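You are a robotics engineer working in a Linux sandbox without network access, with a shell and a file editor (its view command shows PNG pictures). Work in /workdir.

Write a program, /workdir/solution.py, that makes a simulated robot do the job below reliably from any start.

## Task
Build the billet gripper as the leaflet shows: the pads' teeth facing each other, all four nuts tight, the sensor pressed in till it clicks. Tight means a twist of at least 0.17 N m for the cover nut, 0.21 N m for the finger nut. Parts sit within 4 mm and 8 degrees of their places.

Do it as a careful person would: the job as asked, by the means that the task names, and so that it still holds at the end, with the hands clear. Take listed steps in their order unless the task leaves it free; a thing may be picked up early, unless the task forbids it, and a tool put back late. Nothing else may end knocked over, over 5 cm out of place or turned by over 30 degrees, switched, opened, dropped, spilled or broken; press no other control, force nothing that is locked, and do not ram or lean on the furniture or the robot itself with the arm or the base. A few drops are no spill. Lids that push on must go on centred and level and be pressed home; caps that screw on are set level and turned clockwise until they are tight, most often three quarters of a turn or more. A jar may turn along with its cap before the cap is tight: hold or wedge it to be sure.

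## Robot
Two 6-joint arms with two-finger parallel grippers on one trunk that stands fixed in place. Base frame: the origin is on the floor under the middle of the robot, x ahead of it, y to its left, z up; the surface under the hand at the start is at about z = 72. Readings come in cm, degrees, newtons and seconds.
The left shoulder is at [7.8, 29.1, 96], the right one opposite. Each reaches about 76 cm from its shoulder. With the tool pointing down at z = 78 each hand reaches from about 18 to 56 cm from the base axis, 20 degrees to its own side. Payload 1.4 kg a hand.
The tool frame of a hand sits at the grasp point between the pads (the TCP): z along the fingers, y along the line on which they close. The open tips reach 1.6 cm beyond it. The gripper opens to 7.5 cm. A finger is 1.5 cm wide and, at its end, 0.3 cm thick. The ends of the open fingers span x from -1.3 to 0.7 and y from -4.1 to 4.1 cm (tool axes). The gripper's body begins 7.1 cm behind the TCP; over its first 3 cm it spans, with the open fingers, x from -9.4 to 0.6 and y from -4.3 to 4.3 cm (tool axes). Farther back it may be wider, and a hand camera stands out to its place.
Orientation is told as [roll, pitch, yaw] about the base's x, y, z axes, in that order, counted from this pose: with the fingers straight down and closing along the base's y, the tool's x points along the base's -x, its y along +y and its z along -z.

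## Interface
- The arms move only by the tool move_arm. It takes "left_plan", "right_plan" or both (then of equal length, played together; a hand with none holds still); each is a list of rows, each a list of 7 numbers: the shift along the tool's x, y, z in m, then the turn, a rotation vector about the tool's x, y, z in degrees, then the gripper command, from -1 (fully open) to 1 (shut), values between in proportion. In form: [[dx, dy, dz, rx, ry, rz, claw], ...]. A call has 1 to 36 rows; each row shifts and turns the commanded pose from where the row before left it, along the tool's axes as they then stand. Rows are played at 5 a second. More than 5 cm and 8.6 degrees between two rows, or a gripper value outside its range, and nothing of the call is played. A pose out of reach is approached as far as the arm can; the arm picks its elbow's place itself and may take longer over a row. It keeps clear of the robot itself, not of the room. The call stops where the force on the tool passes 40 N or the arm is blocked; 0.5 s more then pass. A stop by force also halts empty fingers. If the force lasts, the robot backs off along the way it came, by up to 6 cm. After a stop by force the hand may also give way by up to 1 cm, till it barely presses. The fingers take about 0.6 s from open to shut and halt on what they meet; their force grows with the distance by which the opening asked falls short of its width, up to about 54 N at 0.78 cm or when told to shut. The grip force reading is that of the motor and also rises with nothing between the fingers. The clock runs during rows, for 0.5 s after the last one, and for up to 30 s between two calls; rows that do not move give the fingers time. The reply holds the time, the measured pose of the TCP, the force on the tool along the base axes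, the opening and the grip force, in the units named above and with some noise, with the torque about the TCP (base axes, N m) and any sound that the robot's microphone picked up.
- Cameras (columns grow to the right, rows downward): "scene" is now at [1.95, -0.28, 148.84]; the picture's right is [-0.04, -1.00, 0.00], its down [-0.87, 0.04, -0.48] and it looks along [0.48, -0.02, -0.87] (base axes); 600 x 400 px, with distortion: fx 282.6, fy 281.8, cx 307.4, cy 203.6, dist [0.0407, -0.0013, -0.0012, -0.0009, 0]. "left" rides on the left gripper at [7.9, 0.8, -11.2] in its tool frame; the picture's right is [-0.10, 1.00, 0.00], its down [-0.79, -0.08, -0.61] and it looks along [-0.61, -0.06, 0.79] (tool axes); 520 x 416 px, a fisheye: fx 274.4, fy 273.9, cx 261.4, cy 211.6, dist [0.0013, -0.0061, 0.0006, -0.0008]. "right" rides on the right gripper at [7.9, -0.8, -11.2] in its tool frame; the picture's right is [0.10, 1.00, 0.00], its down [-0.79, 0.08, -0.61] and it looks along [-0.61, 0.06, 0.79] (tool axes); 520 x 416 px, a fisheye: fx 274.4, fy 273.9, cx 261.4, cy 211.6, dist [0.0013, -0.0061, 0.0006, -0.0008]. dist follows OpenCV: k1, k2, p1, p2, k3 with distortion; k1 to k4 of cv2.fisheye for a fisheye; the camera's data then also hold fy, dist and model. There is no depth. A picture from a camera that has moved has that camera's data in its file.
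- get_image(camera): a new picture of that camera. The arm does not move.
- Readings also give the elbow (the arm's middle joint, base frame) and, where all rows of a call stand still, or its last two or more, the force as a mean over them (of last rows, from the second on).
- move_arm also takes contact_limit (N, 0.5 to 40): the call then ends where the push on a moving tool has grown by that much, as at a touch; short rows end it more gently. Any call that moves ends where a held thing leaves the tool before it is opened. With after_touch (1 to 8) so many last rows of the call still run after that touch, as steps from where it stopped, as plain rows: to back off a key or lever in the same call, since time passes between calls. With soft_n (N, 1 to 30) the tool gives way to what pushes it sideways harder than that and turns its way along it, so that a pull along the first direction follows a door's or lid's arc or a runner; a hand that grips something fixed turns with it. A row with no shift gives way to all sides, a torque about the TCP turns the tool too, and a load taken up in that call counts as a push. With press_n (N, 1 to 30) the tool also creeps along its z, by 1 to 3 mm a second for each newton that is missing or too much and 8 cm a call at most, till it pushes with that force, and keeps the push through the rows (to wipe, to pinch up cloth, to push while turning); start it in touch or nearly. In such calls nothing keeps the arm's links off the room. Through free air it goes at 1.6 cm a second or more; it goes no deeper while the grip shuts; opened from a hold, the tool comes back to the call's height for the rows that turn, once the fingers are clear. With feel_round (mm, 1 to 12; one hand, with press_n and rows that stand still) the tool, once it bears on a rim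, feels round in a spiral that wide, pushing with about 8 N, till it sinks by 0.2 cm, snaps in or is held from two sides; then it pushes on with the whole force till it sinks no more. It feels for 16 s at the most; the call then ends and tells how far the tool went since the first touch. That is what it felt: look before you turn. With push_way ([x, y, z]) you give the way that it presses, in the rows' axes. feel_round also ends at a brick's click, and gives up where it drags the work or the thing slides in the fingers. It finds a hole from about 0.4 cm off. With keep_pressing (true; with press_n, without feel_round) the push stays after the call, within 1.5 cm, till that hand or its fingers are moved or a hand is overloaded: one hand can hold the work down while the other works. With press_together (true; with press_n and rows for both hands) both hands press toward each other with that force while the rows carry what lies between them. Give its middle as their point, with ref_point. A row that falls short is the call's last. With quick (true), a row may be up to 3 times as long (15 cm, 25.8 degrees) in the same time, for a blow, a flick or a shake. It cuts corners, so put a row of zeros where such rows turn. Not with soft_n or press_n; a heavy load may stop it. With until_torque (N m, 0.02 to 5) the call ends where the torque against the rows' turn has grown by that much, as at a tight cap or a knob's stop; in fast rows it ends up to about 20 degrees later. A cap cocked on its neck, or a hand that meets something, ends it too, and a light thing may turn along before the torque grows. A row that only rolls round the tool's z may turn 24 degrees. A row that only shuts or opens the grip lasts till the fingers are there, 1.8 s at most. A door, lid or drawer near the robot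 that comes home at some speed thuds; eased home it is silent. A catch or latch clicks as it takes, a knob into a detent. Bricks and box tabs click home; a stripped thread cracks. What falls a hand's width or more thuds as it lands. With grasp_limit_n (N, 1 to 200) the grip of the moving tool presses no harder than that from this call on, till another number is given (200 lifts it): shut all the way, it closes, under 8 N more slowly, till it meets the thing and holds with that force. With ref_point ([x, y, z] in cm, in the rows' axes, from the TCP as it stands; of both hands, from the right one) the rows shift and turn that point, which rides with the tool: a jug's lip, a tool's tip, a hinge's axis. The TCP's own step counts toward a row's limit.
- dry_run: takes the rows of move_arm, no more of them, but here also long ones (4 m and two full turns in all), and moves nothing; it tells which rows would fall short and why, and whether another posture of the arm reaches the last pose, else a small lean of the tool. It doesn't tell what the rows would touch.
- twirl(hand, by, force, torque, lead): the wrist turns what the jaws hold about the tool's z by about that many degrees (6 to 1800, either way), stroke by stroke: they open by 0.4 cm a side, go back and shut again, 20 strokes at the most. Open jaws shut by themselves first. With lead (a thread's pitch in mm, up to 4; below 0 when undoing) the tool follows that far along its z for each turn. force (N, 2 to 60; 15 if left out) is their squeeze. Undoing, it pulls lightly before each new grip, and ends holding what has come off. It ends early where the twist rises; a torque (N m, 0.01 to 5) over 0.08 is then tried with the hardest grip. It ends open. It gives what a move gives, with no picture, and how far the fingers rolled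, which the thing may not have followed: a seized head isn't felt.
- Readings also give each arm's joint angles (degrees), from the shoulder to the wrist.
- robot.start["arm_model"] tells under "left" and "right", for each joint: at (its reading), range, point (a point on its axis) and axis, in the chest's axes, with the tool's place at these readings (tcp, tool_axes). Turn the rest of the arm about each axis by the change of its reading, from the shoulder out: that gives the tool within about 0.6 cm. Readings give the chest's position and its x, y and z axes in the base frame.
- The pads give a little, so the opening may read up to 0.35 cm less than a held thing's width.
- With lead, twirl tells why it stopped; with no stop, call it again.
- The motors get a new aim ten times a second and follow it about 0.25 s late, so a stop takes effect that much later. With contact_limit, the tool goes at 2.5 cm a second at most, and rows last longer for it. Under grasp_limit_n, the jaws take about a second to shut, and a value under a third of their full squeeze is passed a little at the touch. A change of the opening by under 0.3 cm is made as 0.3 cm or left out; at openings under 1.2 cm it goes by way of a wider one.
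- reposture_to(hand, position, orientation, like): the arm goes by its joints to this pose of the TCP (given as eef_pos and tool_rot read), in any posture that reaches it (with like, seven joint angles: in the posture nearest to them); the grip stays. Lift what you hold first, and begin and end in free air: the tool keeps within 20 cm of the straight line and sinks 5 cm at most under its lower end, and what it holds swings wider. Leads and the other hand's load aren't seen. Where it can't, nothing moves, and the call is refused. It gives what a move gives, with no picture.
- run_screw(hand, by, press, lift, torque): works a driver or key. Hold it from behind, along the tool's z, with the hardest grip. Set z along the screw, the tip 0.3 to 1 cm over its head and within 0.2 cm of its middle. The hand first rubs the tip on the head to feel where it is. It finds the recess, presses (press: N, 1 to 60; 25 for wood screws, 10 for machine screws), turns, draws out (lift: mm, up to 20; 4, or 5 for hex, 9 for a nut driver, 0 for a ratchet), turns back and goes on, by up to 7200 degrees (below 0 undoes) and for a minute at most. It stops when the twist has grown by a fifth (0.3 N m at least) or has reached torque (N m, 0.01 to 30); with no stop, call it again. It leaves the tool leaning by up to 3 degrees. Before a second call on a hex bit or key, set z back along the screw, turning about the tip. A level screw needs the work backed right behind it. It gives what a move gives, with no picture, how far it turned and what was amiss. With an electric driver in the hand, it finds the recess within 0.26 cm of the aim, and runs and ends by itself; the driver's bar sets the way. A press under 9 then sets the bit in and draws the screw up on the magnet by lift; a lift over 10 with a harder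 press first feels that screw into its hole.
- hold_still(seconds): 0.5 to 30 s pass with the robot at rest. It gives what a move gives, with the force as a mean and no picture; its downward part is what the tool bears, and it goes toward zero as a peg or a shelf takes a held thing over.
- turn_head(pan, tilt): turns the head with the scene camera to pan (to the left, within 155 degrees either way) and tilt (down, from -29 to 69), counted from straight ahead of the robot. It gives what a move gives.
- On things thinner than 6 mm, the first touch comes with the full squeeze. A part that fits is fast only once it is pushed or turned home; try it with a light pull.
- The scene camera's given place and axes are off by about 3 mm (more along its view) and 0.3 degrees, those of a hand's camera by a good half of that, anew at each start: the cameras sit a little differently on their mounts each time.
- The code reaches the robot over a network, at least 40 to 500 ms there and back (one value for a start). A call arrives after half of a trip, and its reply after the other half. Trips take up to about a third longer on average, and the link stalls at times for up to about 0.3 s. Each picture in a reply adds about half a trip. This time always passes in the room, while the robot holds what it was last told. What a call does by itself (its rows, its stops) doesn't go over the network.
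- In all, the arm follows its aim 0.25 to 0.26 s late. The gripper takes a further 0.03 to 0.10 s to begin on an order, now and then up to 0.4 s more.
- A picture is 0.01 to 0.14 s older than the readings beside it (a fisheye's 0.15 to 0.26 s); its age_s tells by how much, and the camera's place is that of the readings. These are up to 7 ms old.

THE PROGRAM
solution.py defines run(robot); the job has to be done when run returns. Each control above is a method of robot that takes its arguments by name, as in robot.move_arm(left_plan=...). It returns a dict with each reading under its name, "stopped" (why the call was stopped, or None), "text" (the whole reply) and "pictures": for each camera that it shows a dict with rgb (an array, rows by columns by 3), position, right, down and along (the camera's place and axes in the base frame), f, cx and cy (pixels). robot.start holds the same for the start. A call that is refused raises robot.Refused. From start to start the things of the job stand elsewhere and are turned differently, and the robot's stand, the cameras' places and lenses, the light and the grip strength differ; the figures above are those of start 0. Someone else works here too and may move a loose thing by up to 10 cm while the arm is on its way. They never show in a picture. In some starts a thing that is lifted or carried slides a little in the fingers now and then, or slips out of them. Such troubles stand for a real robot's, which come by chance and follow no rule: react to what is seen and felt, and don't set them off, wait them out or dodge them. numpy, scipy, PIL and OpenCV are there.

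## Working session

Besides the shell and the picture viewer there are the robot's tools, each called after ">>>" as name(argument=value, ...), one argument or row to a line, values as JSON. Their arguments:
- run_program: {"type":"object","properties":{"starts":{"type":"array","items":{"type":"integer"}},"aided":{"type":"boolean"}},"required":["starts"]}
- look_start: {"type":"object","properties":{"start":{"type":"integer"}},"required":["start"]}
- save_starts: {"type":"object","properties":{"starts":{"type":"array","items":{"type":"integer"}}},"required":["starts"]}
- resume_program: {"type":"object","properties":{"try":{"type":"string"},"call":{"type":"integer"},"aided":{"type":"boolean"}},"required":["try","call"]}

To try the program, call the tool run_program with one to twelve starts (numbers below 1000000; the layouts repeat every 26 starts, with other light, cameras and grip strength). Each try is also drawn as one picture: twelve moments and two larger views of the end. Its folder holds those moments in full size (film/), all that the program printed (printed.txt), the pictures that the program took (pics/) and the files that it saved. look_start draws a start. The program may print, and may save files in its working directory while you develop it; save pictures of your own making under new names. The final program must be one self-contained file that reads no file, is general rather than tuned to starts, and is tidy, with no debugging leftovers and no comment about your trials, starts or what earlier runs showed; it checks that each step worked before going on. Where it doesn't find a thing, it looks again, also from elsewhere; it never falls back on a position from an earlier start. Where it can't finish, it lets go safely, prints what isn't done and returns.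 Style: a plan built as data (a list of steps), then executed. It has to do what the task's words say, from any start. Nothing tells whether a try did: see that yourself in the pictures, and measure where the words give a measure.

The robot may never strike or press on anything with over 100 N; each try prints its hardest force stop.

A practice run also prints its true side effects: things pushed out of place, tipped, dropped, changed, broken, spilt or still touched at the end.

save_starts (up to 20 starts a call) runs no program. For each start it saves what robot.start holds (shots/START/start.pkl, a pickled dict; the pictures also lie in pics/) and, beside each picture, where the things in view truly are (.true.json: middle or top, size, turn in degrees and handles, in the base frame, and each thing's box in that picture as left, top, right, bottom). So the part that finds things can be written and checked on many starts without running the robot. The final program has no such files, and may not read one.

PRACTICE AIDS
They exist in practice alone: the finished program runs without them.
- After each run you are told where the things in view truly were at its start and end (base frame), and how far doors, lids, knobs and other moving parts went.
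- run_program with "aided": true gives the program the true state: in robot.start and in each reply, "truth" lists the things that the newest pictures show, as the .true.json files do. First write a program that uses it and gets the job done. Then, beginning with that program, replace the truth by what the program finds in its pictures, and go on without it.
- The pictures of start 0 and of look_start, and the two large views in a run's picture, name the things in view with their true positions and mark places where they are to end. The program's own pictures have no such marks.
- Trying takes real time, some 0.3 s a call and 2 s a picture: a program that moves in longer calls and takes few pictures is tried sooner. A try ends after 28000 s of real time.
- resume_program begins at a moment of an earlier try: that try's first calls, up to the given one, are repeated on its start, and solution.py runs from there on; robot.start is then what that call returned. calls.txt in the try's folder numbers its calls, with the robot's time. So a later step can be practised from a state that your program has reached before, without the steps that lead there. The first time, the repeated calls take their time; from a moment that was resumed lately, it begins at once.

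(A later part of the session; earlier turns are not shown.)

```bash
cd /workdir && cat src/9_steps.py && grep -n "== saved\|trouble\|Trouble\|not done\|again" runs/072_start61/log.txt | head -60; cat dev.py
```

```text
# ---------------------------------------------------------------- the plan

def at(x, y, z, heading=0):
    return shift(x, y, z) @ turn('z', heading)


# The seat is counted in the support's frame; `rise` is how far over it the part first meets the work.
Step = namedtuple('Step', 'name action kind support seat rise clamps torque', defaults=(None, 0))
STEPS = [
    Step('piston', Builder.place, PISTON, 'housing', at(0, 0, 2.7), 3.76),
    Step('left slider', Builder.place, SLIDER, 'housing', at(0, 3.98, 4.5, 90), 1.96),
    Step('right slider', Builder.place, SLIDER, 'housing', at(0, -3.98, 4.5, 90), 1.96),
    Step('cover', Builder.place, COVER, 'housing', at(0, 0, 6.49, 90), 3.1),
    Step('left cover nut', Builder.screw, COVER_NUT, 'housing', at(0, 8.62, 7.5), 1.05, 'cover', 0.17),
    Step('right cover nut', Builder.screw, COVER_NUT, 'housing', at(0, -8.62, 7.5), 1.05, 'cover', 0.17),
    Step('left finger', Builder.place, FINGER, 'left slider', at(0, 3.96, 3.05, 180), 2.55),
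    Step('right finger', Builder.place, FINGER, 'right slider', at(0, 3.96, 3.05, 180), 2.55),
    Step('left finger nut', Builder.screw, FINGER_NUT, 'left slider', at(0, 0, 4.55), 1.1, 'left finger', 0.21),
    Step('right finger nut', Builder.screw, FINGER_NUT, 'right slider', at(0, 0, 4.55), 1.1, 'right finger', 0.21),
    Step('left pad', Builder.fit_pad, PAD, 'left finger', at(0.41, -3.695, 0.55, 0), 1.15),
    Step('right pad', Builder.fit_pad, PAD, 'right finger', at(-0.41, -3.695, 0.55, 180), 1.15),
    Step('sensor', Builder.press, SENSOR, 'housing', at(-4.09, -8.22, 4.15), 1.69),
]


def persist(builder, action, tries=6):
    """Does something, and after each mishap tidies up and does it again."""
    for k in range(tries):
        try:
            if k:
                builder.recover()
            return action()
        except (Trouble, ValueError, builder.robot.Refused) as trouble:
            print('Trouble: %s.' % trouble)
            trace('trouble', builder)
    raise Trouble('gave up after %d tries' % tries)


def run(robot):
    builder, todo = Builder(robot), list(STEPS)
    try:
        persist(builder, builder.get_ready)
        persist(builder, lambda: builder.clear_for(STEPS))
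        while todo:
            persist(builder, lambda: todo[0].action(builder, todo[0]))
            print('Done: %s.' % todo.pop(0).name)
            trace('done', builder, len(STEPS) - len(todo))
    except Trouble as trouble:
        print('Not done: %s (%s).' % (', '.join(step.name for step in todo), trouble))
    builder.finish()
1:== saved 0 at call 45 time 109.9 real 67
33:== saved 1 at call 117 time 185.3 real 143
67:== saved 2 at call 193 time 285.5 real 209
85:== saved 3 at call 232 time 345.0 real 241
106:== saved 4 at call 274 time 419.2 real 277
181:== saved 5 at call 445 time 757.3 real 461
270:== saved 6 at call 633 time 1111.9 real 630
291:== saved 7 at call 690 time 1218.1 real 718
318:== saved 8 at call 756 time 1338.0 real 807
384:== saved 9 at call 913 time 1670.3 real 1003
464:Trouble: the jaws miss the right finger nut.
465:== saved t1062 at call 1062 time 1928.8 real 1156
479:Trouble: the jaws miss the right finger nut.
480:== saved t1100 at call 1100 time 2002.1 real 1198
482:Trouble: the jaws miss the right finger nut.
483:== saved t1114 at call 1114 time 2030.7 real 1213
485:Trouble: the jaws miss the right finger nut.
486:== saved t1128 at call 1128 time 2059.7 real 1235
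489:Trouble: the jaws miss the right finger nut.
490:== saved t1144 at call 1144 time 2089.7 real 1256
492:Trouble: the jaws miss the right finger nut.
493:== saved t1160 at call 1160 time 2119.7 real 1272
"""development helpers: tracing, drawing, state saving"""
import sys,pickle,time,os,traceback
import main
from main import *
np.set_printoptions(precision=2,suppress=True,linewidth=220)
class Spy:
    def __init__(s,robot): s._r=robot; s.calls=0; s.start=robot.start; s.Refused=robot.Refused; s.truth=None; s.npic=0; s.time=0
    def __getattr__(s,n):
        if n.startswith('_'): raise AttributeError(n)
        f=getattr(s._r,n)
        def g(**k):
            r=f(**k); s.calls+=1; s.npic+=n=='get_image'; s.time=r.get('time',s.time)
            if r.get("truth"): s.truth=r["truth"]
            extra=[l for l in r['text'].split('\n') if not l.startswith(('left','right','chest','head','time','stops so'))]
            if extra and n!='get_image': print('   #%d %s: %s'%(s.calls,n,extra))
            return r
        return g
TRUE={'piston':'piston','slider':'slider','cover':'plate','cover nut':'cover nut','finger':'gripper finger','finger nut':'finger nut','pad':'pad','sensor':'sensor'}
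ROUTE=[]; QUIET=set(); SPY=[None]; SAVE=[True]
def overlay(picture,items,size=420,gain=1.4):
    a=np.clip(255*(picture.rgb[:,:,::-1]/255.*gain)**0.8,0,255).astype(np.uint8)
    U=np.vstack([picture.outline(sh,T,o)[1] for sh,T,o in items]+[np.zeros((0,2))]); h,w=a.shape[:2]
    c=(max(0,int(U[:,0].min())-14),max(0,int(U[:,1].min())-14),min(w,int(U[:,0].max())+14),min(h,int(U[:,1].max())+14)) if len(U) else (0,0,w,h)
    k=size/max(c[2]-c[0],c[3]-c[1]); a=cv2.resize(a[c[1]:c[3],c[0]:c[2]],None,fx=k,fy=k,interpolation=cv2.INTER_CUBIC)
    for u in (U-c[:2]+.5)*k-.5: cv2.circle(a,(int(u[0]*16),int(u[1]*16)),13,(0,0,255),-1,cv2.LINE_AA,4)
    return a[::-1,::-1].copy() if picture.fisheye else a
def trace(what,*a):
    c=SPY[0].calls if SPY[0] else 0
    if what=='measure':
        picture,thing,fit,blur,surprise=a
        if SPY[0] and picture.arm:
            with open('meas.pkl','ab') as f: pickle.dump(dict(c=c,arm=picture.arm.name,q=picture.arm.q,cmd=picture.arm.command,mount=picture.arm.mount,kind=thing.kind.name,held=thing.holder and thing.holder.name,T=fit.pose,told=fit.told,quality=fit.quality,npic=SPY[0].npic),f)
        if thing.kind.name not in QUIET or surprise>3.5 or fit.quality<.55: print('  #%d %s sees %s%s q%.2f n%d blur %.1f surprise %.1f'%(c,picture.arm.name[0] if picture.arm else 'head',thing.kind.name,'(held)' if thing.holder else '',fit.quality,fit.amount,blur,surprise))
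        if SAVE[0]:
            os.makedirs('m',exist_ok=True); im=overlay(picture,[(thing.kind.shape,fit.pose,thing)]); cv2.putText(im,'%d q%.2f'%(c,fit.quality),(3,14),0,.5,(0,255,255),1); cv2.imwrite('m/%04d_%s.jpg'%(c,thing.kind.name.replace(' ','')),im)
    elif what=='route': ROUTE.append(a[0]); del ROUTE[:-18]
    elif what=='trouble': save(a[0],'t%d'%c); traceback.print_exc(limit=-4,file=sys.stdout) if 'free way' in str(sys.exc_info()[1]) else 0
    elif what=='done':
        save(a[0],str(a[1]))
        if a[1]==0: stock(a[0])
        else: tru(a[0],TRUE[STEPS[a[1]-1].kind.name])
    else: print('#%d'%c,what,*[np.round(x,2) if isinstance(x,(float,np.floating)) else x for x in a])
main.trace=trace
def spy(robot): SPY[0]=Spy(robot); return SPY[0]
KINDS={k.name:k for k in PARTS+(HOUSING,BLOCK)}
class P(pickle.Pickler):
    def persistent_id(s,o):
        if isinstance(o,Kind): return o.name
        if isinstance(o,Spy): return 'robot'
        if isinstance(o,Step): return '#'+o.name
class U(pickle.Unpickler):
    def persistent_load(s,i): return SPY[0] if i=='robot' else next(s for s in STEPS if s.name==i[1:]) if i[0]=='#' else KINDS[i]
def save(b,tag):
    with open('state_%s.pkl'%tag,'wb') as f: P(f).dump((b,SPY[0].calls))
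    print('== saved',tag,'at call',SPY[0].calls,'time',SPY[0].time,'real %.0f'%(time.time()-T0))
def load(run,tag):
    b,c=U(open('/workdir/runs/%s/state_%s.pkl'%(run,tag),'rb')).load()
    if SPY[0]: SPY[0].calls=c
    K=b.knowledge
    if len(K.errors)<K.SIZE:
        ix=np.r_[0:30,36:66,72:K.SIZE]; e=np.zeros(K.SIZE); e[ix]=K.errors; D=np.zeros((K.SIZE,K.SIZE)); D[np.ix_(ix,ix)]=K.doubt; K.errors,K.doubt=e,D
        b.arms[0].slot=slice(0,36); b.arms[1].slot=slice(36,72)
        for t in K.things: t.slot=slice(t.slot.start+12,t.slot.stop+12)
    b.knowledge.arms=b.arms; b.__class__=Builder
    for a in b.arms: a.barred=getattr(a,'barred',[]); a.backlash=getattr(a,'backlash',np.zeros(6)); a.rest=aim((22,54*a.side,99),55*a.side,0)
    if not hasattr(b,'paper'): b.paper=np.zeros(EXTENT,bool)
    b.last_seen=getattr(b,'last_seen',{}); b.refuted=getattr(b,'refuted',[]); b.upset=getattr(b,'upset',set())
    for t in b.knowledge.things: t.missed=getattr(t,'missed',[])
    for s in STEPS:
        if s.name in b.built: b.built[s.name].step=s
    return b
def fresh(robot):
    b=Builder(robot); b.survey(); b.built['housing']=b.housing; stock(b)
    for a in b.arms: b.calibrate(a); b.park(a)
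    print(b.housing.pose[:3,3],heading(b.housing.pose),[b.knowledge.errors[a.slot][[0,1,2,3,4,5,24,25,26]] for a in b.arms])
    return b
def tru(b,name):
    for t in SPY[0].truth or []:
        if name in t['name']: print('   TRUE',t['name'],t['centre'],t['yaw'],t['tilt'])
def heading(T,k=0): return np.arctan2(T[1,k],T[0,k])/RAD
def stock(b):
    print('stock:','; '.join('%s %.2f %s %.0f'%(t.kind.name,t.score,t.centre().round(1),heading(t.world(),2*(t.kind is SENSOR))) for t in b.knowledge.things))
T0=time.time()

def meas(run):
    out=[]
    with open('/workdir/runs/%s/meas.pkl'%run,'rb') as f:
        while True:
            try: out.append(pickle.load(f))
            except EOFError: return out

_play=Arm.play; LOUD=[False]
def play(self,*c,**k):
    c0,q0=self.command.copy(),self.q.copy(); r=_play(self,*c,**k)
    with open('play.pkl','ab') as f: pickle.dump(dict(c=SPY[0].calls,arm=self.name,c0=c0,q0=q0,c1=self.command.copy(),q1=self.q.copy(),n=len(c),k=k,load=self.load and self.load.kind.name,force=self.reply[self.name+'_force'],torque=self.reply[self.name+'_torque'],opening=self.opening),f)
    if LOUD[0]: print('   #%d dc'%SPY[0].calls,self.command-c0,'dq',self.q-q0,'lag',self.command-self.q)
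    return r
Arm.play=play
def plays(run):
    out=[]
    with open('/workdir/runs/%s/play.pkl'%run,'rb') as f:
        while True:
            try: out.append(pickle.load(f))
            except EOFError: return out
_follow=Arm.follow
def follow(self,*r,**k):
    a=r[-2] if len(r)>1 else self.q; res=_follow(self,*r,**k)
    if r:
      with open('follow.pkl','ab') as f: pickle.dump(dict(c=SPY[0].calls,arm=self.name,a=a,b=r[-1],q=self.q,cmd=self.command,k=k,load=self.load and self.load.kind.name,com=None if self.load is None else apply(self.load.pose,self.load.kind.middle),by=sys._getframe(1).f_code.co_name+'/'+sys._getframe(2).f_code.co_name),f)
    return res
Arm.follow=follow
def logs(run,name):
    out=[]
    try:
      with open('/workdir/runs/%s/%s.pkl'%(run,name),'rb') as f:
        while True: out.append(pickle.load(f))
    except (EOFError,FileNotFoundError): return out
def snap(b,a,name,point=None,r=70,k=4):
    p=b.picture(a); im=np.clip(255*(p.rgb[:,:,::-1]/255.*1.4)**0.75,0,255).astype(np.uint8)
    if point is not None:
        u=p.project(apply(inverse(b.camera(p)),point)); im=cv2.resize(cv2.getRectSubPix(im,(2*r,2*r),(float(u[0]),float(u[1]))),None,fx=k,fy=k,interpolation=cv2.INTER_CUBIC)
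    cv2.imwrite('s_%s.png'%name,im[::-1,::-1] if a else im)

def go(robot,run=None,k=0,upto=13):
    robot=spy(robot); QUIET.update(KINDS)
    if run is None: return main.run(robot)
    b=load(run,str(k))
    if k==0: persist(b,lambda:b.clear_for(STEPS))
    for i in range(k,upto):
        persist(b,lambda:STEPS[i].action(b,STEPS[i])); trace('done',b,i+1)
    if upto==13: b.finish()
    return b

NM={'wedge piston':PISTON,'cover plate':COVER,'jaw slider':SLIDER,'gripper finger':FINGER,'toothed pad':PAD,'cover nut':COVER_NUT,'finger nut':FINGER_NUT,'jaw sensor':SENSOR}
def verdict():
    r=SPY[0]; r.get_image(camera='scene'); T=r.truth or []
    c=[t for t in T if t['name']=='cover plate']
    if not c: return 'no cover seen'
    h=min((shift(*c[0]['centre'][:2],72)@turn('z',a) for a in (0,-45,45)),key=lambda h:abs((heading(h)+90-c[0]['yaw']+90)%180-90)); out=[]
    for s in STEPS:
        p=apply(h@place_in_housing(s),s.kind.middle); o=[np.array(t['centre'])-p for t in T if NM.get(t['name']) is s.kind]
        d=min(o,key=np.linalg.norm) if o else None
        if d is None or np.linalg.norm(d)>.22: out.append('%s %s'%(s.name,'unseen' if d is None else d.round(1)))
    return '; '.join(out)
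def full(robot,*a,**k):
    import resource
    keep=sys.stdout; sys.stdout=open('log.txt','w',buffering=1)
    try: go(robot,*a,**k); v=verdict()
    except Exception: traceback.print_exc(file=sys.stdout); v='CRASH '+traceback.format_exc()[-300:]
    sys.stdout.close(); sys.stdout=keep
    L=[l.strip()[:110] for l in open('log.txt') if l.startswith(('Trouble','Not done','The hands'))]
    print('\n'.join(L[:8])); print('OFF:',v,'| cpu %.0f real %.0f MB %.0f'%(time.process_time(),time.time()-T0,resource.getrusage(0).ru_maxrss/1e3))

def tumble(b,thing,k):
    """practice only: lays a thing in rest k"""
    kind=thing.kind
    def plan(fav=None):
        ob=b.obstacles(thing); options=grasps(kind,[kind.rests[kind.attitude(thing.pose)],kind.rests[k]]); after=[g._replace(tool=g.held,span=g.grip.width) for g in options]; best=None
        sites=b.free_spots(thing,[kind.rests[k]],3,5)[0]
        for a in b.arms:
            s=site_costs(kind,[thing.pose],a,options,ob,2.5); e=site_costs(kind,sites,a,after,ob,3.0); tot=s[0]+e[0]-.7*(a is fav)
            i,g=np.unravel_index(tot.argmin(),tot.shape)
            if np.isfinite(tot[i,g]) and (best is None or tot[i,g]<best.cost):
                A=thing.pose@s[1][0,g]; B=sites[i]@e[1][i,g]
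                best=Carry(tot[i,g],a,options[g],Stop(A,A@options[g].tool,s[2][0,g]),Stop(B,B@after[g].tool,e[2][i,g]),False)
        return best
    for _ in range(3):
        c=plan()
        if not c: print('no plan to tumble',kind.name,k); return False
        c=b.take(thing,c,plan)
        if c: b.set_down(c.arm,c.target); return True
        thing=min(b.loose(kind),key=lambda t:np.linalg.norm(t.centre()-thing.centre()))
def shots(b,thing,tag):
    """practice only: close pictures for offline work"""
    point=thing.centre(); arm=min(b.arms,key=lambda a:np.linalg.norm(shoulder(a.side)-point)); out=[]
    tools,costs=(np.concatenate(p) for p in zip(*(b.viewpoints(arm,point,d) for d in (21,26)))); rays=(tools@arm.mount)[:,:3,3]-point; seen=[]
    for _ in range(3):
        nov=np.min([np.linalg.norm(rays-r,axis=1) for r in seen]+[np.full(len(rays),12)],0); k=np.argmax(nov-costs-8*ramp(rays[:,2]/np.linalg.norm(rays,axis=1),.8,.2)); seen.append(rays[k])
        arm.claw=-1.; b.travel(arm,tools[k]); p,_=b.look(arm); b.screen(p,loose=False); cam=b.camera(p); p.arm=None; p.screens=[(None,*s[1:]) for s in p.screens]
        tr=min((t for t in SPY[0].truth if NM.get(t['name']) is thing.kind),key=lambda t:np.linalg.norm(np.array(t['centre'])-point))
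        out.append(dict(p=p,cam=cam,kind=thing.kind.name,pose=thing.pose.copy(),truth=tr,table=b.table()))
    print('SHOT',tag,thing.kind.name,thing.kind.attitude(thing.pose),point,tr['centre'],tr['yaw'],tr['tilt'])
    pickle.dump(out,open('shot_%s.pkl'%tag,'wb'))
```

```bash
cd /workdir && cat src/7_fit.py
```

```text
# ---------------------------------------------------------------- handling the parts

SPOTS = np.mgrid[-0.7:0.71:0.035, -0.7:0.71:0.035].reshape(2, -1).T
SUPPORT_PLAY = spread(0.15, 0.06, 0, 0, 0, 0.7)


def place_in_housing(step):
    """Where the leaflet shows a step's part."""
    supports = [other for other in STEPS if other.name == step.support]
    return place_in_housing(supports[0]) @ step.seat if supports else step.seat


class Aim:
    """A held part and the seat that it is meant for."""

    def __init__(self, arm, support, seat, planned):
        self.arm, self.thing, self.support, self.viewers, self.marks = arm, arm.load, support, [arm], []
        self.rim, self.drift, self.chances = -np.inf, np.zeros(3), None
        self.relative = min((seat @ turn('z', spin) for spin in self.thing.kind.spins),
                            key=lambda relative: gap(support.pose @ relative, planned)[1])

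    def seat(self):
        return self.support.pose @ self.relative

    def tool(self, height, x=0.0, y=0.0):
        """The tool pose that holds the part so far over and beside its seat."""
        return shift(x, y, height) @ self.seat() @ inverse(self.thing.pose)

    def nose(self):
        return apply(self.thing.pose, self.thing.kind.nose)

    def off(self):
        """How far the part's nose is from its seat, and the part's turn from there in degrees."""
        return -self.arm.miss(self.tool(0), self.nose()) / [1, 1, 1, RAD, RAD, RAD]

    def arc(self, level):
        """If the shoulder alone lowers the part to a level: its turn, the part's x, y and heading there,
        and how these follow the wrist's three joints."""
        J = jacobian(self.arm.side, self.arm.true_joints(), self.nose())
        J[3:] /= RAD
        off, slope = self.off(), J[:, 1] / J[2, 1]
        return ((level - off[2]) / J[2, 1], (off + slope * (level - off[2]))[[0, 1, 5]],
                (J - np.outer(slope, J[2]))[[0, 1, 5], 3:])

    def steer(self, level, spot):
        """Turns the wrist until the shoulder's arc would take the part to this spot of the level."""
        arm = self.arm
        within = np.array([0.05, 0.05, 99 if self.thing.kind.spins == ROUND else 5 / self.thing.kind.size.max()])
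        for k in range(5):
            _, landing, J = self.arc(level)
            miss, J = (np.r_[spot, 0] - self.drift - landing) / within, J / within[:, None]
            if np.linalg.norm(miss) < 1 + 0.2 * k:
                return
            used = [0, 1, 2] if abs(miss[2]) > 0.7 else [0, 1]
            change = np.zeros(6)
            change[3:][used] = np.linalg.lstsq(J[:, used], miss, rcond=None)[0]
            change[3:] *= np.linalg.norm(J * change[3:], axis=0) > 0.6
            arm.nudge(change)

    def swing(self, level, pace=0.4):
        """Takes the part to a level with the shoulder, the wrist resting in the middle of its friction."""
        arm, change = self.arm, np.zeros(6)
        change[1] = self.arc(level)[0]
        taut = np.where([0, 1, 0, 1, 1, 1], arm.q + arm.trail(arm.q, np.sign(change)), arm.command)
        rows = 1 + int(abs(change[1]) / pace)
        arm.play(*(taut + change * k / rows for k in range(rows + 1)))

    def poise(self, level):
        """Holds the part square, a little over a level, with the joints relaxed, and weighs where its seat may be."""
        self.arm.settle(self.tool(level + 0.6), self.nose(), (0.25, 0.3, 0.8), tries=2)
        self.arm.play(self.arm.q + self.arm.trail(self.arm.q, 0))
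        knowledge, nose = self.arm.knowledge, pose(apply(self.seat(), self.thing.kind.nose))
        J = (adjoint(inverse(nose)) @ (knowledge.frame(self.thing)[1] - knowledge.frame(self.support)[1]))[:2]
        doubt = J @ knowledge.doubt @ J.T + 0.08 ** 2 * np.eye(2)
        trace('poise', np.sqrt(np.diag(doubt)))
        self.rim, self.chances = -np.inf, (1 + (SPOTS @ np.linalg.inv(doubt) * SPOTS).sum(1) / 5) ** -3

    def tap(self, level, spot=None):
        """Lifts the part clear of all that it has touched, lowers it on a spot or the likeliest one, and tells where it stops."""
        clear = max(level, self.rim)
        for _ in range(3):
            if self.off()[2] < clear + 0.25:
                self.swing(clear + 0.6, 1)
        spot = SPOTS[self.chances.argmax()] if spot is None else spot
        self.steer(level, spot)
        meant = self.arc(level)[1]
        self.swing(level - 0.8)
        stop = self.off()[:3]
        trace('tap', spot, meant, self.arc(level)[1], self.off())
        self.drift += 0.4 * (np.clip(self.arc(level)[1] - meant, -0.5, 0.5) - self.drift)
        self.chances *= 1 - 0.9 * np.exp(-((SPOTS - stop[:2]) ** 2).sum(1) / 0.12 ** 2)
        self.rim = max(self.rim, stop[2])
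        return stop


class Fitter(Bench):
    """Fetches the parts and fits them."""

    def __init__(self, robot):
        super().__init__(robot)
        self.built = {}

    def seat(self, step):
        return self.built[step.support].pose @ step.seat

    # -------- choosing

    def free_spots(self, thing, rests, berth=0.0, count=10):
        """For each rest: poses on the bare table, clear of everything else, in which a thing could be set down."""
        kind = thing.kind
        taken = np.zeros(EXTENT, np.uint8)
        for other in self.standing():
            if other is not thing:
                fill(taken, cells(apply(other.pose, other.kind.shape.corners())), 1)
        fill(taken, cells(apply(self.housing.pose, square(-9.5 - berth, 5.5 + berth, -12 - berth, 12 + berth, 0))), 1)
        width = cv2.distanceTransform((self.top & (taken == 0)).astype(np.uint8), cv2.DIST_L2, 5) * CELL
        points, clear = places()[::4, ::4].reshape(-1, 3), width[::4, ::4].ravel()
        size = np.ptp(apply(rests[-1], kind.shape.corners()), axis=0)[:2]
        reach = np.array([np.linalg.norm((points - shoulder(arm.side))[:, :2], axis=1) for arm in self.arms])
        merit = np.minimum(clear - np.hypot(*size) / 2, 4) - 0.15 * np.abs(reach.min(0) - 38) \
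            - 0.3 * np.maximum(reach.max(0) - 54, 0) * (reach.max(0) < 66)
        merit[(clear < size.min() / 2 + 2) | (points[:, 0] < 22)] = -np.inf
        spots = []
        while len(spots) < count / len(rests) ** 0.5 and np.isfinite(merit.max()):
            spots.append(points[merit.argmax()])
            merit[np.linalg.norm(points - spots[-1], axis=1) < 8] = -np.inf

        def fits(T):
            return width[tuple(np.clip(cells(apply(T, kind.shape.points[::4])), 0, EXTENT - 1).astype(int).T)].min() > 1.3

        sites = [[shift(*spot[:2], self.table()) @ turn('z', heading) @ rest
                  for spot in spots for heading in range(0, kind.period(rest), 10 if size.max() > 15 else 20) or [0]] for rest in rests]
        return list(filter(None, (list(filter(fits, poses)) for poses in sites)))

    def plan(self, thing, step, favourite=None):
        obstacles = self.obstacles(thing)
        carry = plan_carry(thing, self.seat(step), step.rise, [], self.arms, obstacles, favourite)
        if carry is None or carry.cost > 7:
            carry = plan_carry(thing, self.seat(step), step.rise,
                               self.free_spots(thing, thing.kind.way_up(thing.pose)), self.arms, obstacles, favourite)
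        return carry

    def choose(self, step):
        """The part that is easiest to bring to its seat, and the first carry. Where there is none, it makes way for one."""
        for k in range(7):
            self.search(step.kind, self.needed(step.kind) if k else 1)
            carries = [(thing, carry) for thing in self.spares(step.kind) if (carry := self.plan(thing, step))]
            if carries:
                return min(carries, key=lambda pair: pair[1].cost)
            if k == 0:
                for thing in self.spares(step.kind):
                    self.upset.add(thing.kind)
                    self.inspect_any(thing.centre())
            elif not (k < 3 and self.make_room(step.kind) or any(map(self.shove, self.spares(step.kind)))):
                break
        raise Trouble('no %s is within reach' % step.kind.name)

    def search(self, kind, count):
        """Looks for missing things with the head, then with the hands: first at doubtful finds and where the head's view is blocked."""
        if len(self.sure(kind)) >= count:
            return
        bare = self.allowed & (np.abs(apply(inverse(self.housing.pose), places()))[..., :2] > PLATE[:2]).any(2)
        hidden = bare & ~self.survey()
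        for thing in self.loose(kind):
            if len(self.sure(kind)) < count and thing in self.loose() and thing not in self.sure(kind):
                self.inspect_any(thing.centre())
        points = places()[::20, ::20][bare[::20, ::20]]
        dark = cv2.GaussianBlur(hidden.astype(np.float32), (0, 0), 20)[::20, ::20][bare[::20, ::20]]
        merit = np.minimum(dark, 0.25) - np.linalg.norm(points - self.housing.centre(), axis=1) / 200
        merit[SHELF.holds(points + 10 * UP)] = -np.inf
        if kind in self.last_seen:
            merit += 0.5 * ramp(np.linalg.norm((points - self.last_seen[kind])[:, :2], axis=1), 25, 0)
        while len(self.sure(kind)) < count and np.isfinite(merit.max()):
            point = points[merit.argmax()]
            picture, distance = self.inspect_any(point), np.linalg.norm(points - point, axis=1)
            trace('search', kind.name, point, bool(picture), np.array([t.score for t in self.loose(kind)]))
            done = distance < (6 if picture else 1)
            if picture:
                back = inverse(self.camera(picture))
                done |= (distance < 12) & np.all([picture.shows(apply(back, points + off)) for off in circle(0, 0, 2.5, 1, 4)], 0)
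            merit[done] = -np.inf
        if not self.spares(kind):
            raise Trouble('no %s is to be seen' % kind.name)

    def inspect_any(self, point):
        """Looks at a place with the nearer hand that can; tells whether one could."""
        for arm in sorted(self.arms, key=lambda arm: np.linalg.norm(shoulder(arm.side) - point)):
            try:
                return self.inspect(arm, point, arm.tool())
            except Trouble:
                continue
        return None

    # -------- picking up and setting down

    def inspect(self, arm, point, then, across=np.zeros(3)):
        """Looks closely, from well above and across a direction, at what lies round a point."""
        tools, costs = (np.concatenate(parts) for parts in zip(*(self.viewpoints(arm, point, d) for d in (21, 26, 32, 39))))
        if not len(tools):
            raise Trouble('the %s hand cannot get a view' % arm.name)
        rays = (tools @ arm.mount)[:, :3, 3] - point
        distance = np.linalg.norm(rays, axis=1)
        detour = np.abs(arm.joints_at(tools) - arm.joints_at(then)).max(1)
        sight = self.obstacles(*self.loose()).above(point + rays[:, None] * np.linspace(0.08, 0.6, 20)[:, None], 0.8).min(1)
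        arm.claw = -1.0
        self.travel(arm, tools[np.argmin(0.5 * costs + detour / 30 + distance / 8 + 8 * ramp(rays[:, 2] / distance, 0.8, 0.2)
                                         + 5 * ramp(sight, 1, -2) + 8 * np.abs(rays @ across) / distance)])
        picture, _ = self.look(arm)
        self.take_stock(picture, point, 17)
        return picture

    def reach(self, arm, goal, within):
        """Goes down to a pose from just above it; after a miss once more, allowing for the miss."""
        allowance = UP * (0.15 + 0.13 * ramp(arm.q[2], 85, 55))
        for _ in range(2):
            arm.glide(pose(allowance) @ goal)
            first = arm.miss(goal, (0, 0, TIP))[:3]
            if np.linalg.norm(first) > 1:
                break
            arm.settle(goal, within=within, tries=3)
            if np.abs(arm.miss(goal, (0, 0, TIP))[:3]).max() < within[1] + 0.22:
                return
            trace('reach again', first, arm.miss(goal, (0, 0, TIP))[:3])
            allowance += 0.7 * first
            arm.glide(self.over(arm, goal, 1.8), wait=1)
        arm.resync()
        arm.bar(goal)
        raise Trouble('the %s hand does not get down to its place' % arm.name)

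    def gone(self, arm, thing):
        """Looks at a thing; tells whether its place is in view and it is not there."""
        picture, (seen,) = self.look(arm, thing)
        points = apply(inverse(self.camera(picture)) @ thing.pose, thing.kind.shape.points)
        return not seen and picture.shows(points, thing).mean() > 0.5

    def pick(self, thing, carry):
        """Takes hold of a thing and lifts it; tells whether it was still where it had been seen."""
        arm, grasp = carry.arm, carry.grasp
        relative = inverse(thing.pose) @ carry.source.tool
        arm.open_to(max(carry.source.opening, 4.5) if self.obstacles().clearance(
            (shift(z=2.5) @ carry.source.tool)[None], 4.5) > 0.5 else carry.source.opening)
        self.travel(arm, self.over(arm, carry.source.tool, 2.5))
        if self.gone(arm, thing) or gap(thing.pose @ relative, carry.source.tool)[0] > 1:
            return False
        arm.open_to(carry.source.opening)
        arm.settle(self.over(arm, thing.pose @ relative, 2.2), within=(0.12, 0.4, 2.0))
        if self.gone(arm, thing):
            return False
        meant = thing.pose @ relative
        self.reach(arm, meant, (0.08, 0.1, 1.5))
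        trace('pick miss', arm.miss(meant, (0, 0, TIP)) * [1, 1, 1, 57, 57, 57])
        arm.set_jaws(0)
        trace('closed', arm.opening, grasp.grip.width)
        if not -0.45 < arm.opening - grasp.grip.width < 0.25:
            thing.missed.append(grasp.grip)
            arm.set_jaws(carry.source.opening)
            self.withdraw(arm)
            return False
        swung = 1 + abs(grasp.grip.skew) / 4
        self.knowledge.hold(thing, arm, meant, grasp.held, spread(0.07 * swung, 0.02, 0.07 * swung, 0.5, 0.7 * swung, 0.5))
        arm.load, arm.width = thing, arm.opening
        self.withdraw(arm, 2.5)
        self.check_load(arm)
        return True

    def withdraw(self, arm, height=3.0):
        why = arm.glide(self.over(arm, arm.tool(), height), wait=2)
        if why:
            raise Trouble('the %s hand was stopped: %s' % (arm.name, why))

    def check_load(self, arm, *others, viewer=None):
        """Measures the held thing, allowing for more slip if it is not where it was; tells whether it was seen."""
        thing = arm.load
        if arm.opening < arm.width - 0.3:
            raise Trouble('the %s has slipped out of the hand' % thing.kind.name)
        picture, _ = self.look(viewer or arm, *others)
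        for slip in (0, 0.1, 0.4):
            self.knowledge.loosen(thing, spread(slip, 0, slip, 0, 25 * slip, 0))
            seen = self.measure(picture, thing)
            if seen is not False:
                return bool(seen)
        return False

    def let_go(self, arm, opening):
        arm.load = None
        arm.resync()
        arm.set_jaws(opening)

    def set_down(self, arm, target):
        thing = arm.load
        self.travel(arm, shift(z=3) @ target.thing @ inverse(thing.pose))
        self.check_load(arm)
        goal = target.thing @ inverse(thing.pose)
        arm.glide(shift(z=0.5) @ goal)
        arm.glide(shift(z=-0.15) @ goal, pace=0.1)
        where = thing.world()
        self.let_go(arm, target.opening)
        self.put(thing, where, 0.2)
        self.withdraw(arm)

    def take(self, thing, carry, plan):
        """Looks closely at a thing, plans again with what that shows, and picks it up; gives the carry if it worked."""
        self.last_seen[thing.kind] = thing.centre()
        picture = self.inspect(carry.arm, thing.centre(), carry.source.tool)
        if thing in self.loose() and thing.kind.attitude(thing.pose):
            picture = self.inspect(carry.arm, thing.centre(), carry.source.tool, thing.pose[:3, 2] * (1 - UP))
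        carry = thing in self.loose() and self.measure(picture, thing) and plan(carry.arm)
        trace('carry', thing.kind.name, *((carry.arm.name, carry.cost, 'final' if carry.final else 'relay', carry.grasp.grip, tilt_of(carry.source.tool), tilt_of(carry.target.tool)) if carry else ['none']))
        if carry and self.pick(thing, carry):
            return carry
        self.upset.add(thing.kind)
        return None

    def fetch(self, step):
        """Gets a part into a hand that can take it to its seat."""
        for _ in range(12):
            thing, carry = self.choose(step)
            carry = self.take(thing, carry, lambda arm: self.plan(thing, step, arm))
            if carry and carry.final:
                return carry
            if carry:
                self.set_down(carry.arm, carry.target)
        raise Trouble('the %s could not be picked up' % step.kind.name)

    def hemmed_in(self, kind, earlier):
        """The spare parts near the housing that would be hard to reach once these steps are done."""
        coming = [Thing(step.kind, pose(off) @ self.housing.pose @ place_in_housing(step), None)
                  for step in earlier for off in circle(0, 0, 1, 0, 4)]
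        later = Obstacles([self.housing] + coming, self.wall, self.table())
        return [thing for thing in self.spares(kind)
                if np.linalg.norm(thing.centre() - self.housing.centre()) < 22 + kind.size.max() / 2
                and min(site_costs(kind, [thing.pose], arm, grasps(kind), later, 2.5)[0].min() for arm in self.arms) > 3]

    def move_aside(self, thing):
        """Sets a part down well away from the housing and from the others; tells whether that could be planned."""
        step = next(step for step in STEPS[::-1] if step.kind is thing.kind)

        def plan(favourite=None):
            return plan_carry(thing, self.housing.pose @ place_in_housing(step), step.rise,
                              self.free_spots(thing, thing.kind.way_up(thing.pose), 6), self.arms,
                              self.obstacles(thing), favourite, aside=True)

        planned = plan()
        if planned and (carry := self.take(thing, planned, plan)):
            self.set_down(carry.arm, carry.target)
        return bool(planned)

    def make_room(self, kind):
        """Moves aside a part that lies next to a spare one of this kind; tells whether there was one."""
        for thing in self.spares(kind):
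            others = [other for part in PARTS for other in self.spares(part) if other is not thing]
            distances = [np.linalg.norm(apply(other.pose, other.kind.shape.points) - thing.centre(), axis=1).min() for other in others]
            for k in np.argsort(distances):
                if distances[k] < 9 + kind.size.max() / 2 and self.move_aside(others[k]):
                    return True
        return False

    def shove(self, thing):
        """Pushes a thing that cannot be picked up to a better place; tells whether that could be planned."""
        ways = [way for length in (3, 5, 8) for way in circle(0, 0, length, 0, 18)
                if self.top[tuple(np.clip(cells(thing.centre() + way * (1 + 3 / length)), 0, EXTENT - 1).astype(int))]]
        planned = plan_shove(thing, ways, self.arms, self.obstacles(thing), self.obstacles())
        if not planned:
            return False
        (arm, start, stroke), before = planned, thing.centre()
        trace('shove', arm.name, apply(start, (0, 0, 1.6)) - before, stroke, np.arccos(-start[2, 2]) / RAD)
        arm.open_to(0)
        self.travel(arm, self.over(arm, start, 2.5))
        if not self.gone(arm, thing):
            start = shift(*(thing.centre() - before)[:2]) @ start
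            arm.settle(self.over(arm, start, 2), within=(0.15, 0.4, 2))
            start = shift(z=-np.clip(self.obstacles(thing).clearance(start[None], 0)[0] - 0.2, 0, 1)) @ start
            arm.glide(start)
            trace('behind', arm.miss(start, (0, 0, 1.6))[:3])
            arm.glide(pose(stroke) @ start, pace=0.12, wait=2)
            trace('shoved', arm.miss(pose(stroke) @ start, (0, 0, 1.6))[:3], arm.reply[arm.name + '_force'])
            arm.glide(pose(stroke * (1 - 0.5 / np.linalg.norm(stroke)) + 0.5 * UP) @ start)
            self.withdraw(arm, 4)
        self.upset.add(thing.kind)
        self.inspect_any(before + stroke / 2)
        return True

    def clear_for(self, steps):
        """Finds all the parts, and moves aside those that the growing assembly would put out of reach."""
        for k, step in enumerate(steps):
            if step.kind in (later.kind for later in steps[k + 1:]):
                continue
            self.search(step.kind, step.kind.count)
            for _ in range(4 if k else 0):
                for thing in self.hemmed_in(step.kind, steps[:k])[-1:]:
                    if not self.move_aside(thing):
                        self.inspect_any(thing.centre())

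    def put_back(self, arm):
        """Sets whatever a hand holds down on a free spot."""
        thing, held, options = arm.load, inverse(arm.load.pose), []
        grasp = Grasp(held, held, arm.width, Grip(None, 0, arm.width))
        for spots in self.free_spots(thing, thing.kind.rests, count=25):
            raised = [shift(z=0.4) @ spot for spot in spots]
            costs, spins, openings = site_costs(thing.kind, raised, arm, [grasp], self.obstacles(), 3.0)
            options += [(cost + 2 * thing.kind.attitude(spot) + np.linalg.norm(spot[:3, 3] - thing.centre()) / 30,
                         Stop(spot @ spin, None, opening))
                        for cost, spot, spin, opening in zip(costs[:, 0], spots, spins[:, 0], openings[:, 0]) if np.isfinite(cost)]
        if not options:
            raise Trouble('there is no place for the %s' % thing.kind.name)
        self.set_down(arm, min(options, key=lambda option: option[0])[1])

    def recover(self):
        """After a mishap: takes the hands clear, empties them and looks at everything anew."""
        for arm in self.arms:
            arm.resync()
            if arm.load:
                self.upset.add(arm.load.kind)
            if arm.load and arm.opening < arm.width - 0.3:
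                self.last_seen[arm.load.kind] = arm.tool()[:3, 3]
                self.knowledge.things.remove(arm.load)
                arm.load = None
            if not arm.load and arm.claw > 0.9:
                arm.set_jaws(arm.opening + 1.0)
            if self.obstacles().clearance(arm.tool()[None], arm.opening, 1.2)[0] < 4:
                self.withdraw(arm, 4)
        if all(arm.out() for arm in self.arms):
            self.park(*self.arms)
        for arm in self.arms:
            if arm.load:
                self.put_back(arm)
        self.survey()

    # -------- fitting

    def call_witness(self, arm, point):
        """Brings the other hand's camera to see the held part from another side; lists that arm if it can."""
        other, thing = self.other(arm), arm.load
        tools, costs = (np.concatenate(parts) for parts in zip(*(self.viewpoints(other, point, d) for d in (20, 24, 29, 35, 42))))
        rays = point - (tools @ other.mount)[:, :3, 3]
        distance = np.linalg.norm(rays, axis=1)
        own = (point - (arm.tool() @ arm.mount)[:3, 3])[:2]
        across = np.abs(rays[:, 0] * own[1] - rays[:, 1] * own[0]) / np.linalg.norm(own) / distance
        merit = 6 * np.minimum(across, 0.75) - distance / 6 - 0.4 * costs
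        hand, points = gripper_shape(arm.opening), apply(thing.pose, thing.kind.shape.points[::3])
        options = []
        for k in np.argsort(-merit)[:250]:
            if len(options) < 25 and self.apart(other, other.joints_at(tools[k])) > APART + 1:
                eye = apply(inverse(arm.tool()), (tools[k] @ other.mount)[:3, 3])
                options.append((merit[k] - 4 * hand.hides(points, eye, 0.1).mean(), k))
        for _, k in sorted(options, reverse=True)[:8]:
            if self.route(other, tools[k])[1] > APART:
                self.travel(other, tools[k], beside=True)
                return [other]
        return []

    def watch(self, aim_at):
        """Measures the held part and its support with both hands' cameras; tells whether one of them saw the part."""
        seen = [self.check_load(aim_at.arm, *aim_at.marks, viewer=viewer) for viewer in aim_at.viewers]
        trace('watch', seen, aim_at.off())
        return any(seen)

    def line_up(self, step, arm, planned):
        """Holds the part over its seat and measures both, from two sides where the other hand can help."""
        thing, support = arm.load, self.built[step.support]
        aim_at = Aim(arm, support, step.seat, planned)
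        if support is not self.housing:
            riders = [self.built[step.clamps]] if step.clamps else []
            self.knowledge.loosen(support, SUPPORT_PLAY, *riders)
            aim_at.marks = [support, *riders]
        self.travel(arm, aim_at.tool(step.rise + 1.4))
        trace('hover', aim_at.off())
        self.watch(aim_at)
        aim_at.viewers += self.call_witness(arm, apply(thing.world(), thing.kind.nose))
        self.watch(aim_at)
        spare = [aim_at.tool(height, x, y) for height in (step.rise + 1, -1) for x, y, _ in circle(0, 0, 1.5, 0, 4)]
        spare = [q for q in arm.joints_at(np.array(spare)) if np.isfinite(q).all()]
        if aim_at.viewers[1:] and not arm.gets_past(spare):
            trace('witness goes')
            self.park(aim_at.viewers.pop())
        arm.glide(aim_at.tool(step.rise + 0.7), wait=2)
        if not self.watch(aim_at):
            raise Trouble('the %s is not seen in the hand' % thing.kind.name)
        return aim_at

    def insert(self, step, aim_at, short):
        """Taps the part on the rim till it sinks, and works it down to this height over its seat; tells whether it got there."""
        arm, level = aim_at.arm, step.rise
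        for taps in (14, 8, 8):
            aim_at.poise(level)
            if not any(aim_at.tap(level)[2] < level - 0.3 for _ in range(taps)):
                break
            while aim_at.off()[2] > short + 0.15:
                before = aim_at.off()[2]
                arm.glide(aim_at.tool(max(before - 1.5, short - 0.4)), pace=0.12)
                trace('down', aim_at.off())
                if aim_at.off()[2] > before - 1:
                    break
            for force in ((0, 0, -4), (-1.5, 0, -5), (1.5, 0, -5)):
                if aim_at.off()[2] > short + 0.25:
                    arm.push(self.housing.pose[:3, :3] @ force, aim_at.nose())
                    trace('pushed', aim_at.off())
            if abs(aim_at.off()[2] - short) > 0.25:
                self.knowledge.loosen(arm.load, spread(0.2, 0, 0.2, 0, 2, 0))
                self.watch(aim_at)
            level = aim_at.off()[2]
            if level < short + 0.25:
                if np.linalg.norm(aim_at.off()[:2]) > 0.2:
                    arm.play(arm.q + arm.trail(arm.q, 0))
                    arm.settle(aim_at.tool(level), aim_at.nose(), (0.12, 0.3, 2), tries=3)
                    trace('centred', aim_at.off())
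                return True
        return False

    def settle_in(self, thing, height=0.0, lean=0.2, play=1.0):
        """Notes that a fitted part is so far over its seat, and how far it may lean and have turned."""
        self.knowledge.lay(thing, shift(z=height) @ self.seat(thing.step),
                           spread(0.06, 0.06, 0.06 + lean / 30, lean, lean, play), self.built[thing.step.support])

    def leave(self, step, carry, height=0.0):
        arm, thing = carry.arm, carry.arm.load
        self.let_go(arm, carry.target.opening)
        thing.fitted, thing.step, self.built[step.name] = True, step, thing
        self.settle_in(thing, height, thing.kind.lean)
        self.withdraw(arm, step.rise + 0.3)
        if not self.confirm(arm, thing):
            self.last_seen[thing.kind] = thing.centre()
            self.upset.add(thing.kind)
            self.knowledge.things.remove(self.built.pop(step.name))
            raise Trouble('the %s is not in its place' % step.name)

    def reclaim(self, step, height):
        """Whether the step's part is on its seat: fitted before, or lost over it and seen to have landed there."""
        point = apply(self.seat(step), step.kind.nose)
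        if step.name not in self.built and np.linalg.norm(self.last_seen.get(step.kind, np.inf) - point) < 6:
            picture = self.inspect_any(point)
            thing = self.knowledge.add(step.kind, self.seat(step))
            thing.fitted, thing.step = True, step
            self.settle_in(thing, height, max(thing.kind.lean, 1))
            if picture and self.confirm(picture.arm, thing):
                self.built[step.name] = thing
            else:
                self.knowledge.things.remove(thing)
        return step.name in self.built

    def confirm(self, arm, thing):
        """Whether a fitted part is seen where it should be, from here or from two other sides."""
        point, eyes = apply(thing.pose, thing.kind.nose), []
        while not self.look(arm, thing)[1][0]:
            if len(eyes) == 2:
                return False
            eyes.append((arm.tool() @ arm.mount)[:3, 3])
            tools, costs = (np.concatenate(parts) for parts in zip(*(self.viewpoints(arm, point, d) for d in (19, 23, 28))))
            places = (tools @ arm.mount)[:, :3, 3]
            novelty = np.minimum(np.linalg.norm(places[:, None] - eyes, axis=2).min(1), 12)
            arm.claw = -1.0
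            self.travel(arm, tools[np.argmax(novelty - costs - np.linalg.norm(places - point, axis=1) / 2 + places[:, 2] / 4)])
        return True
```

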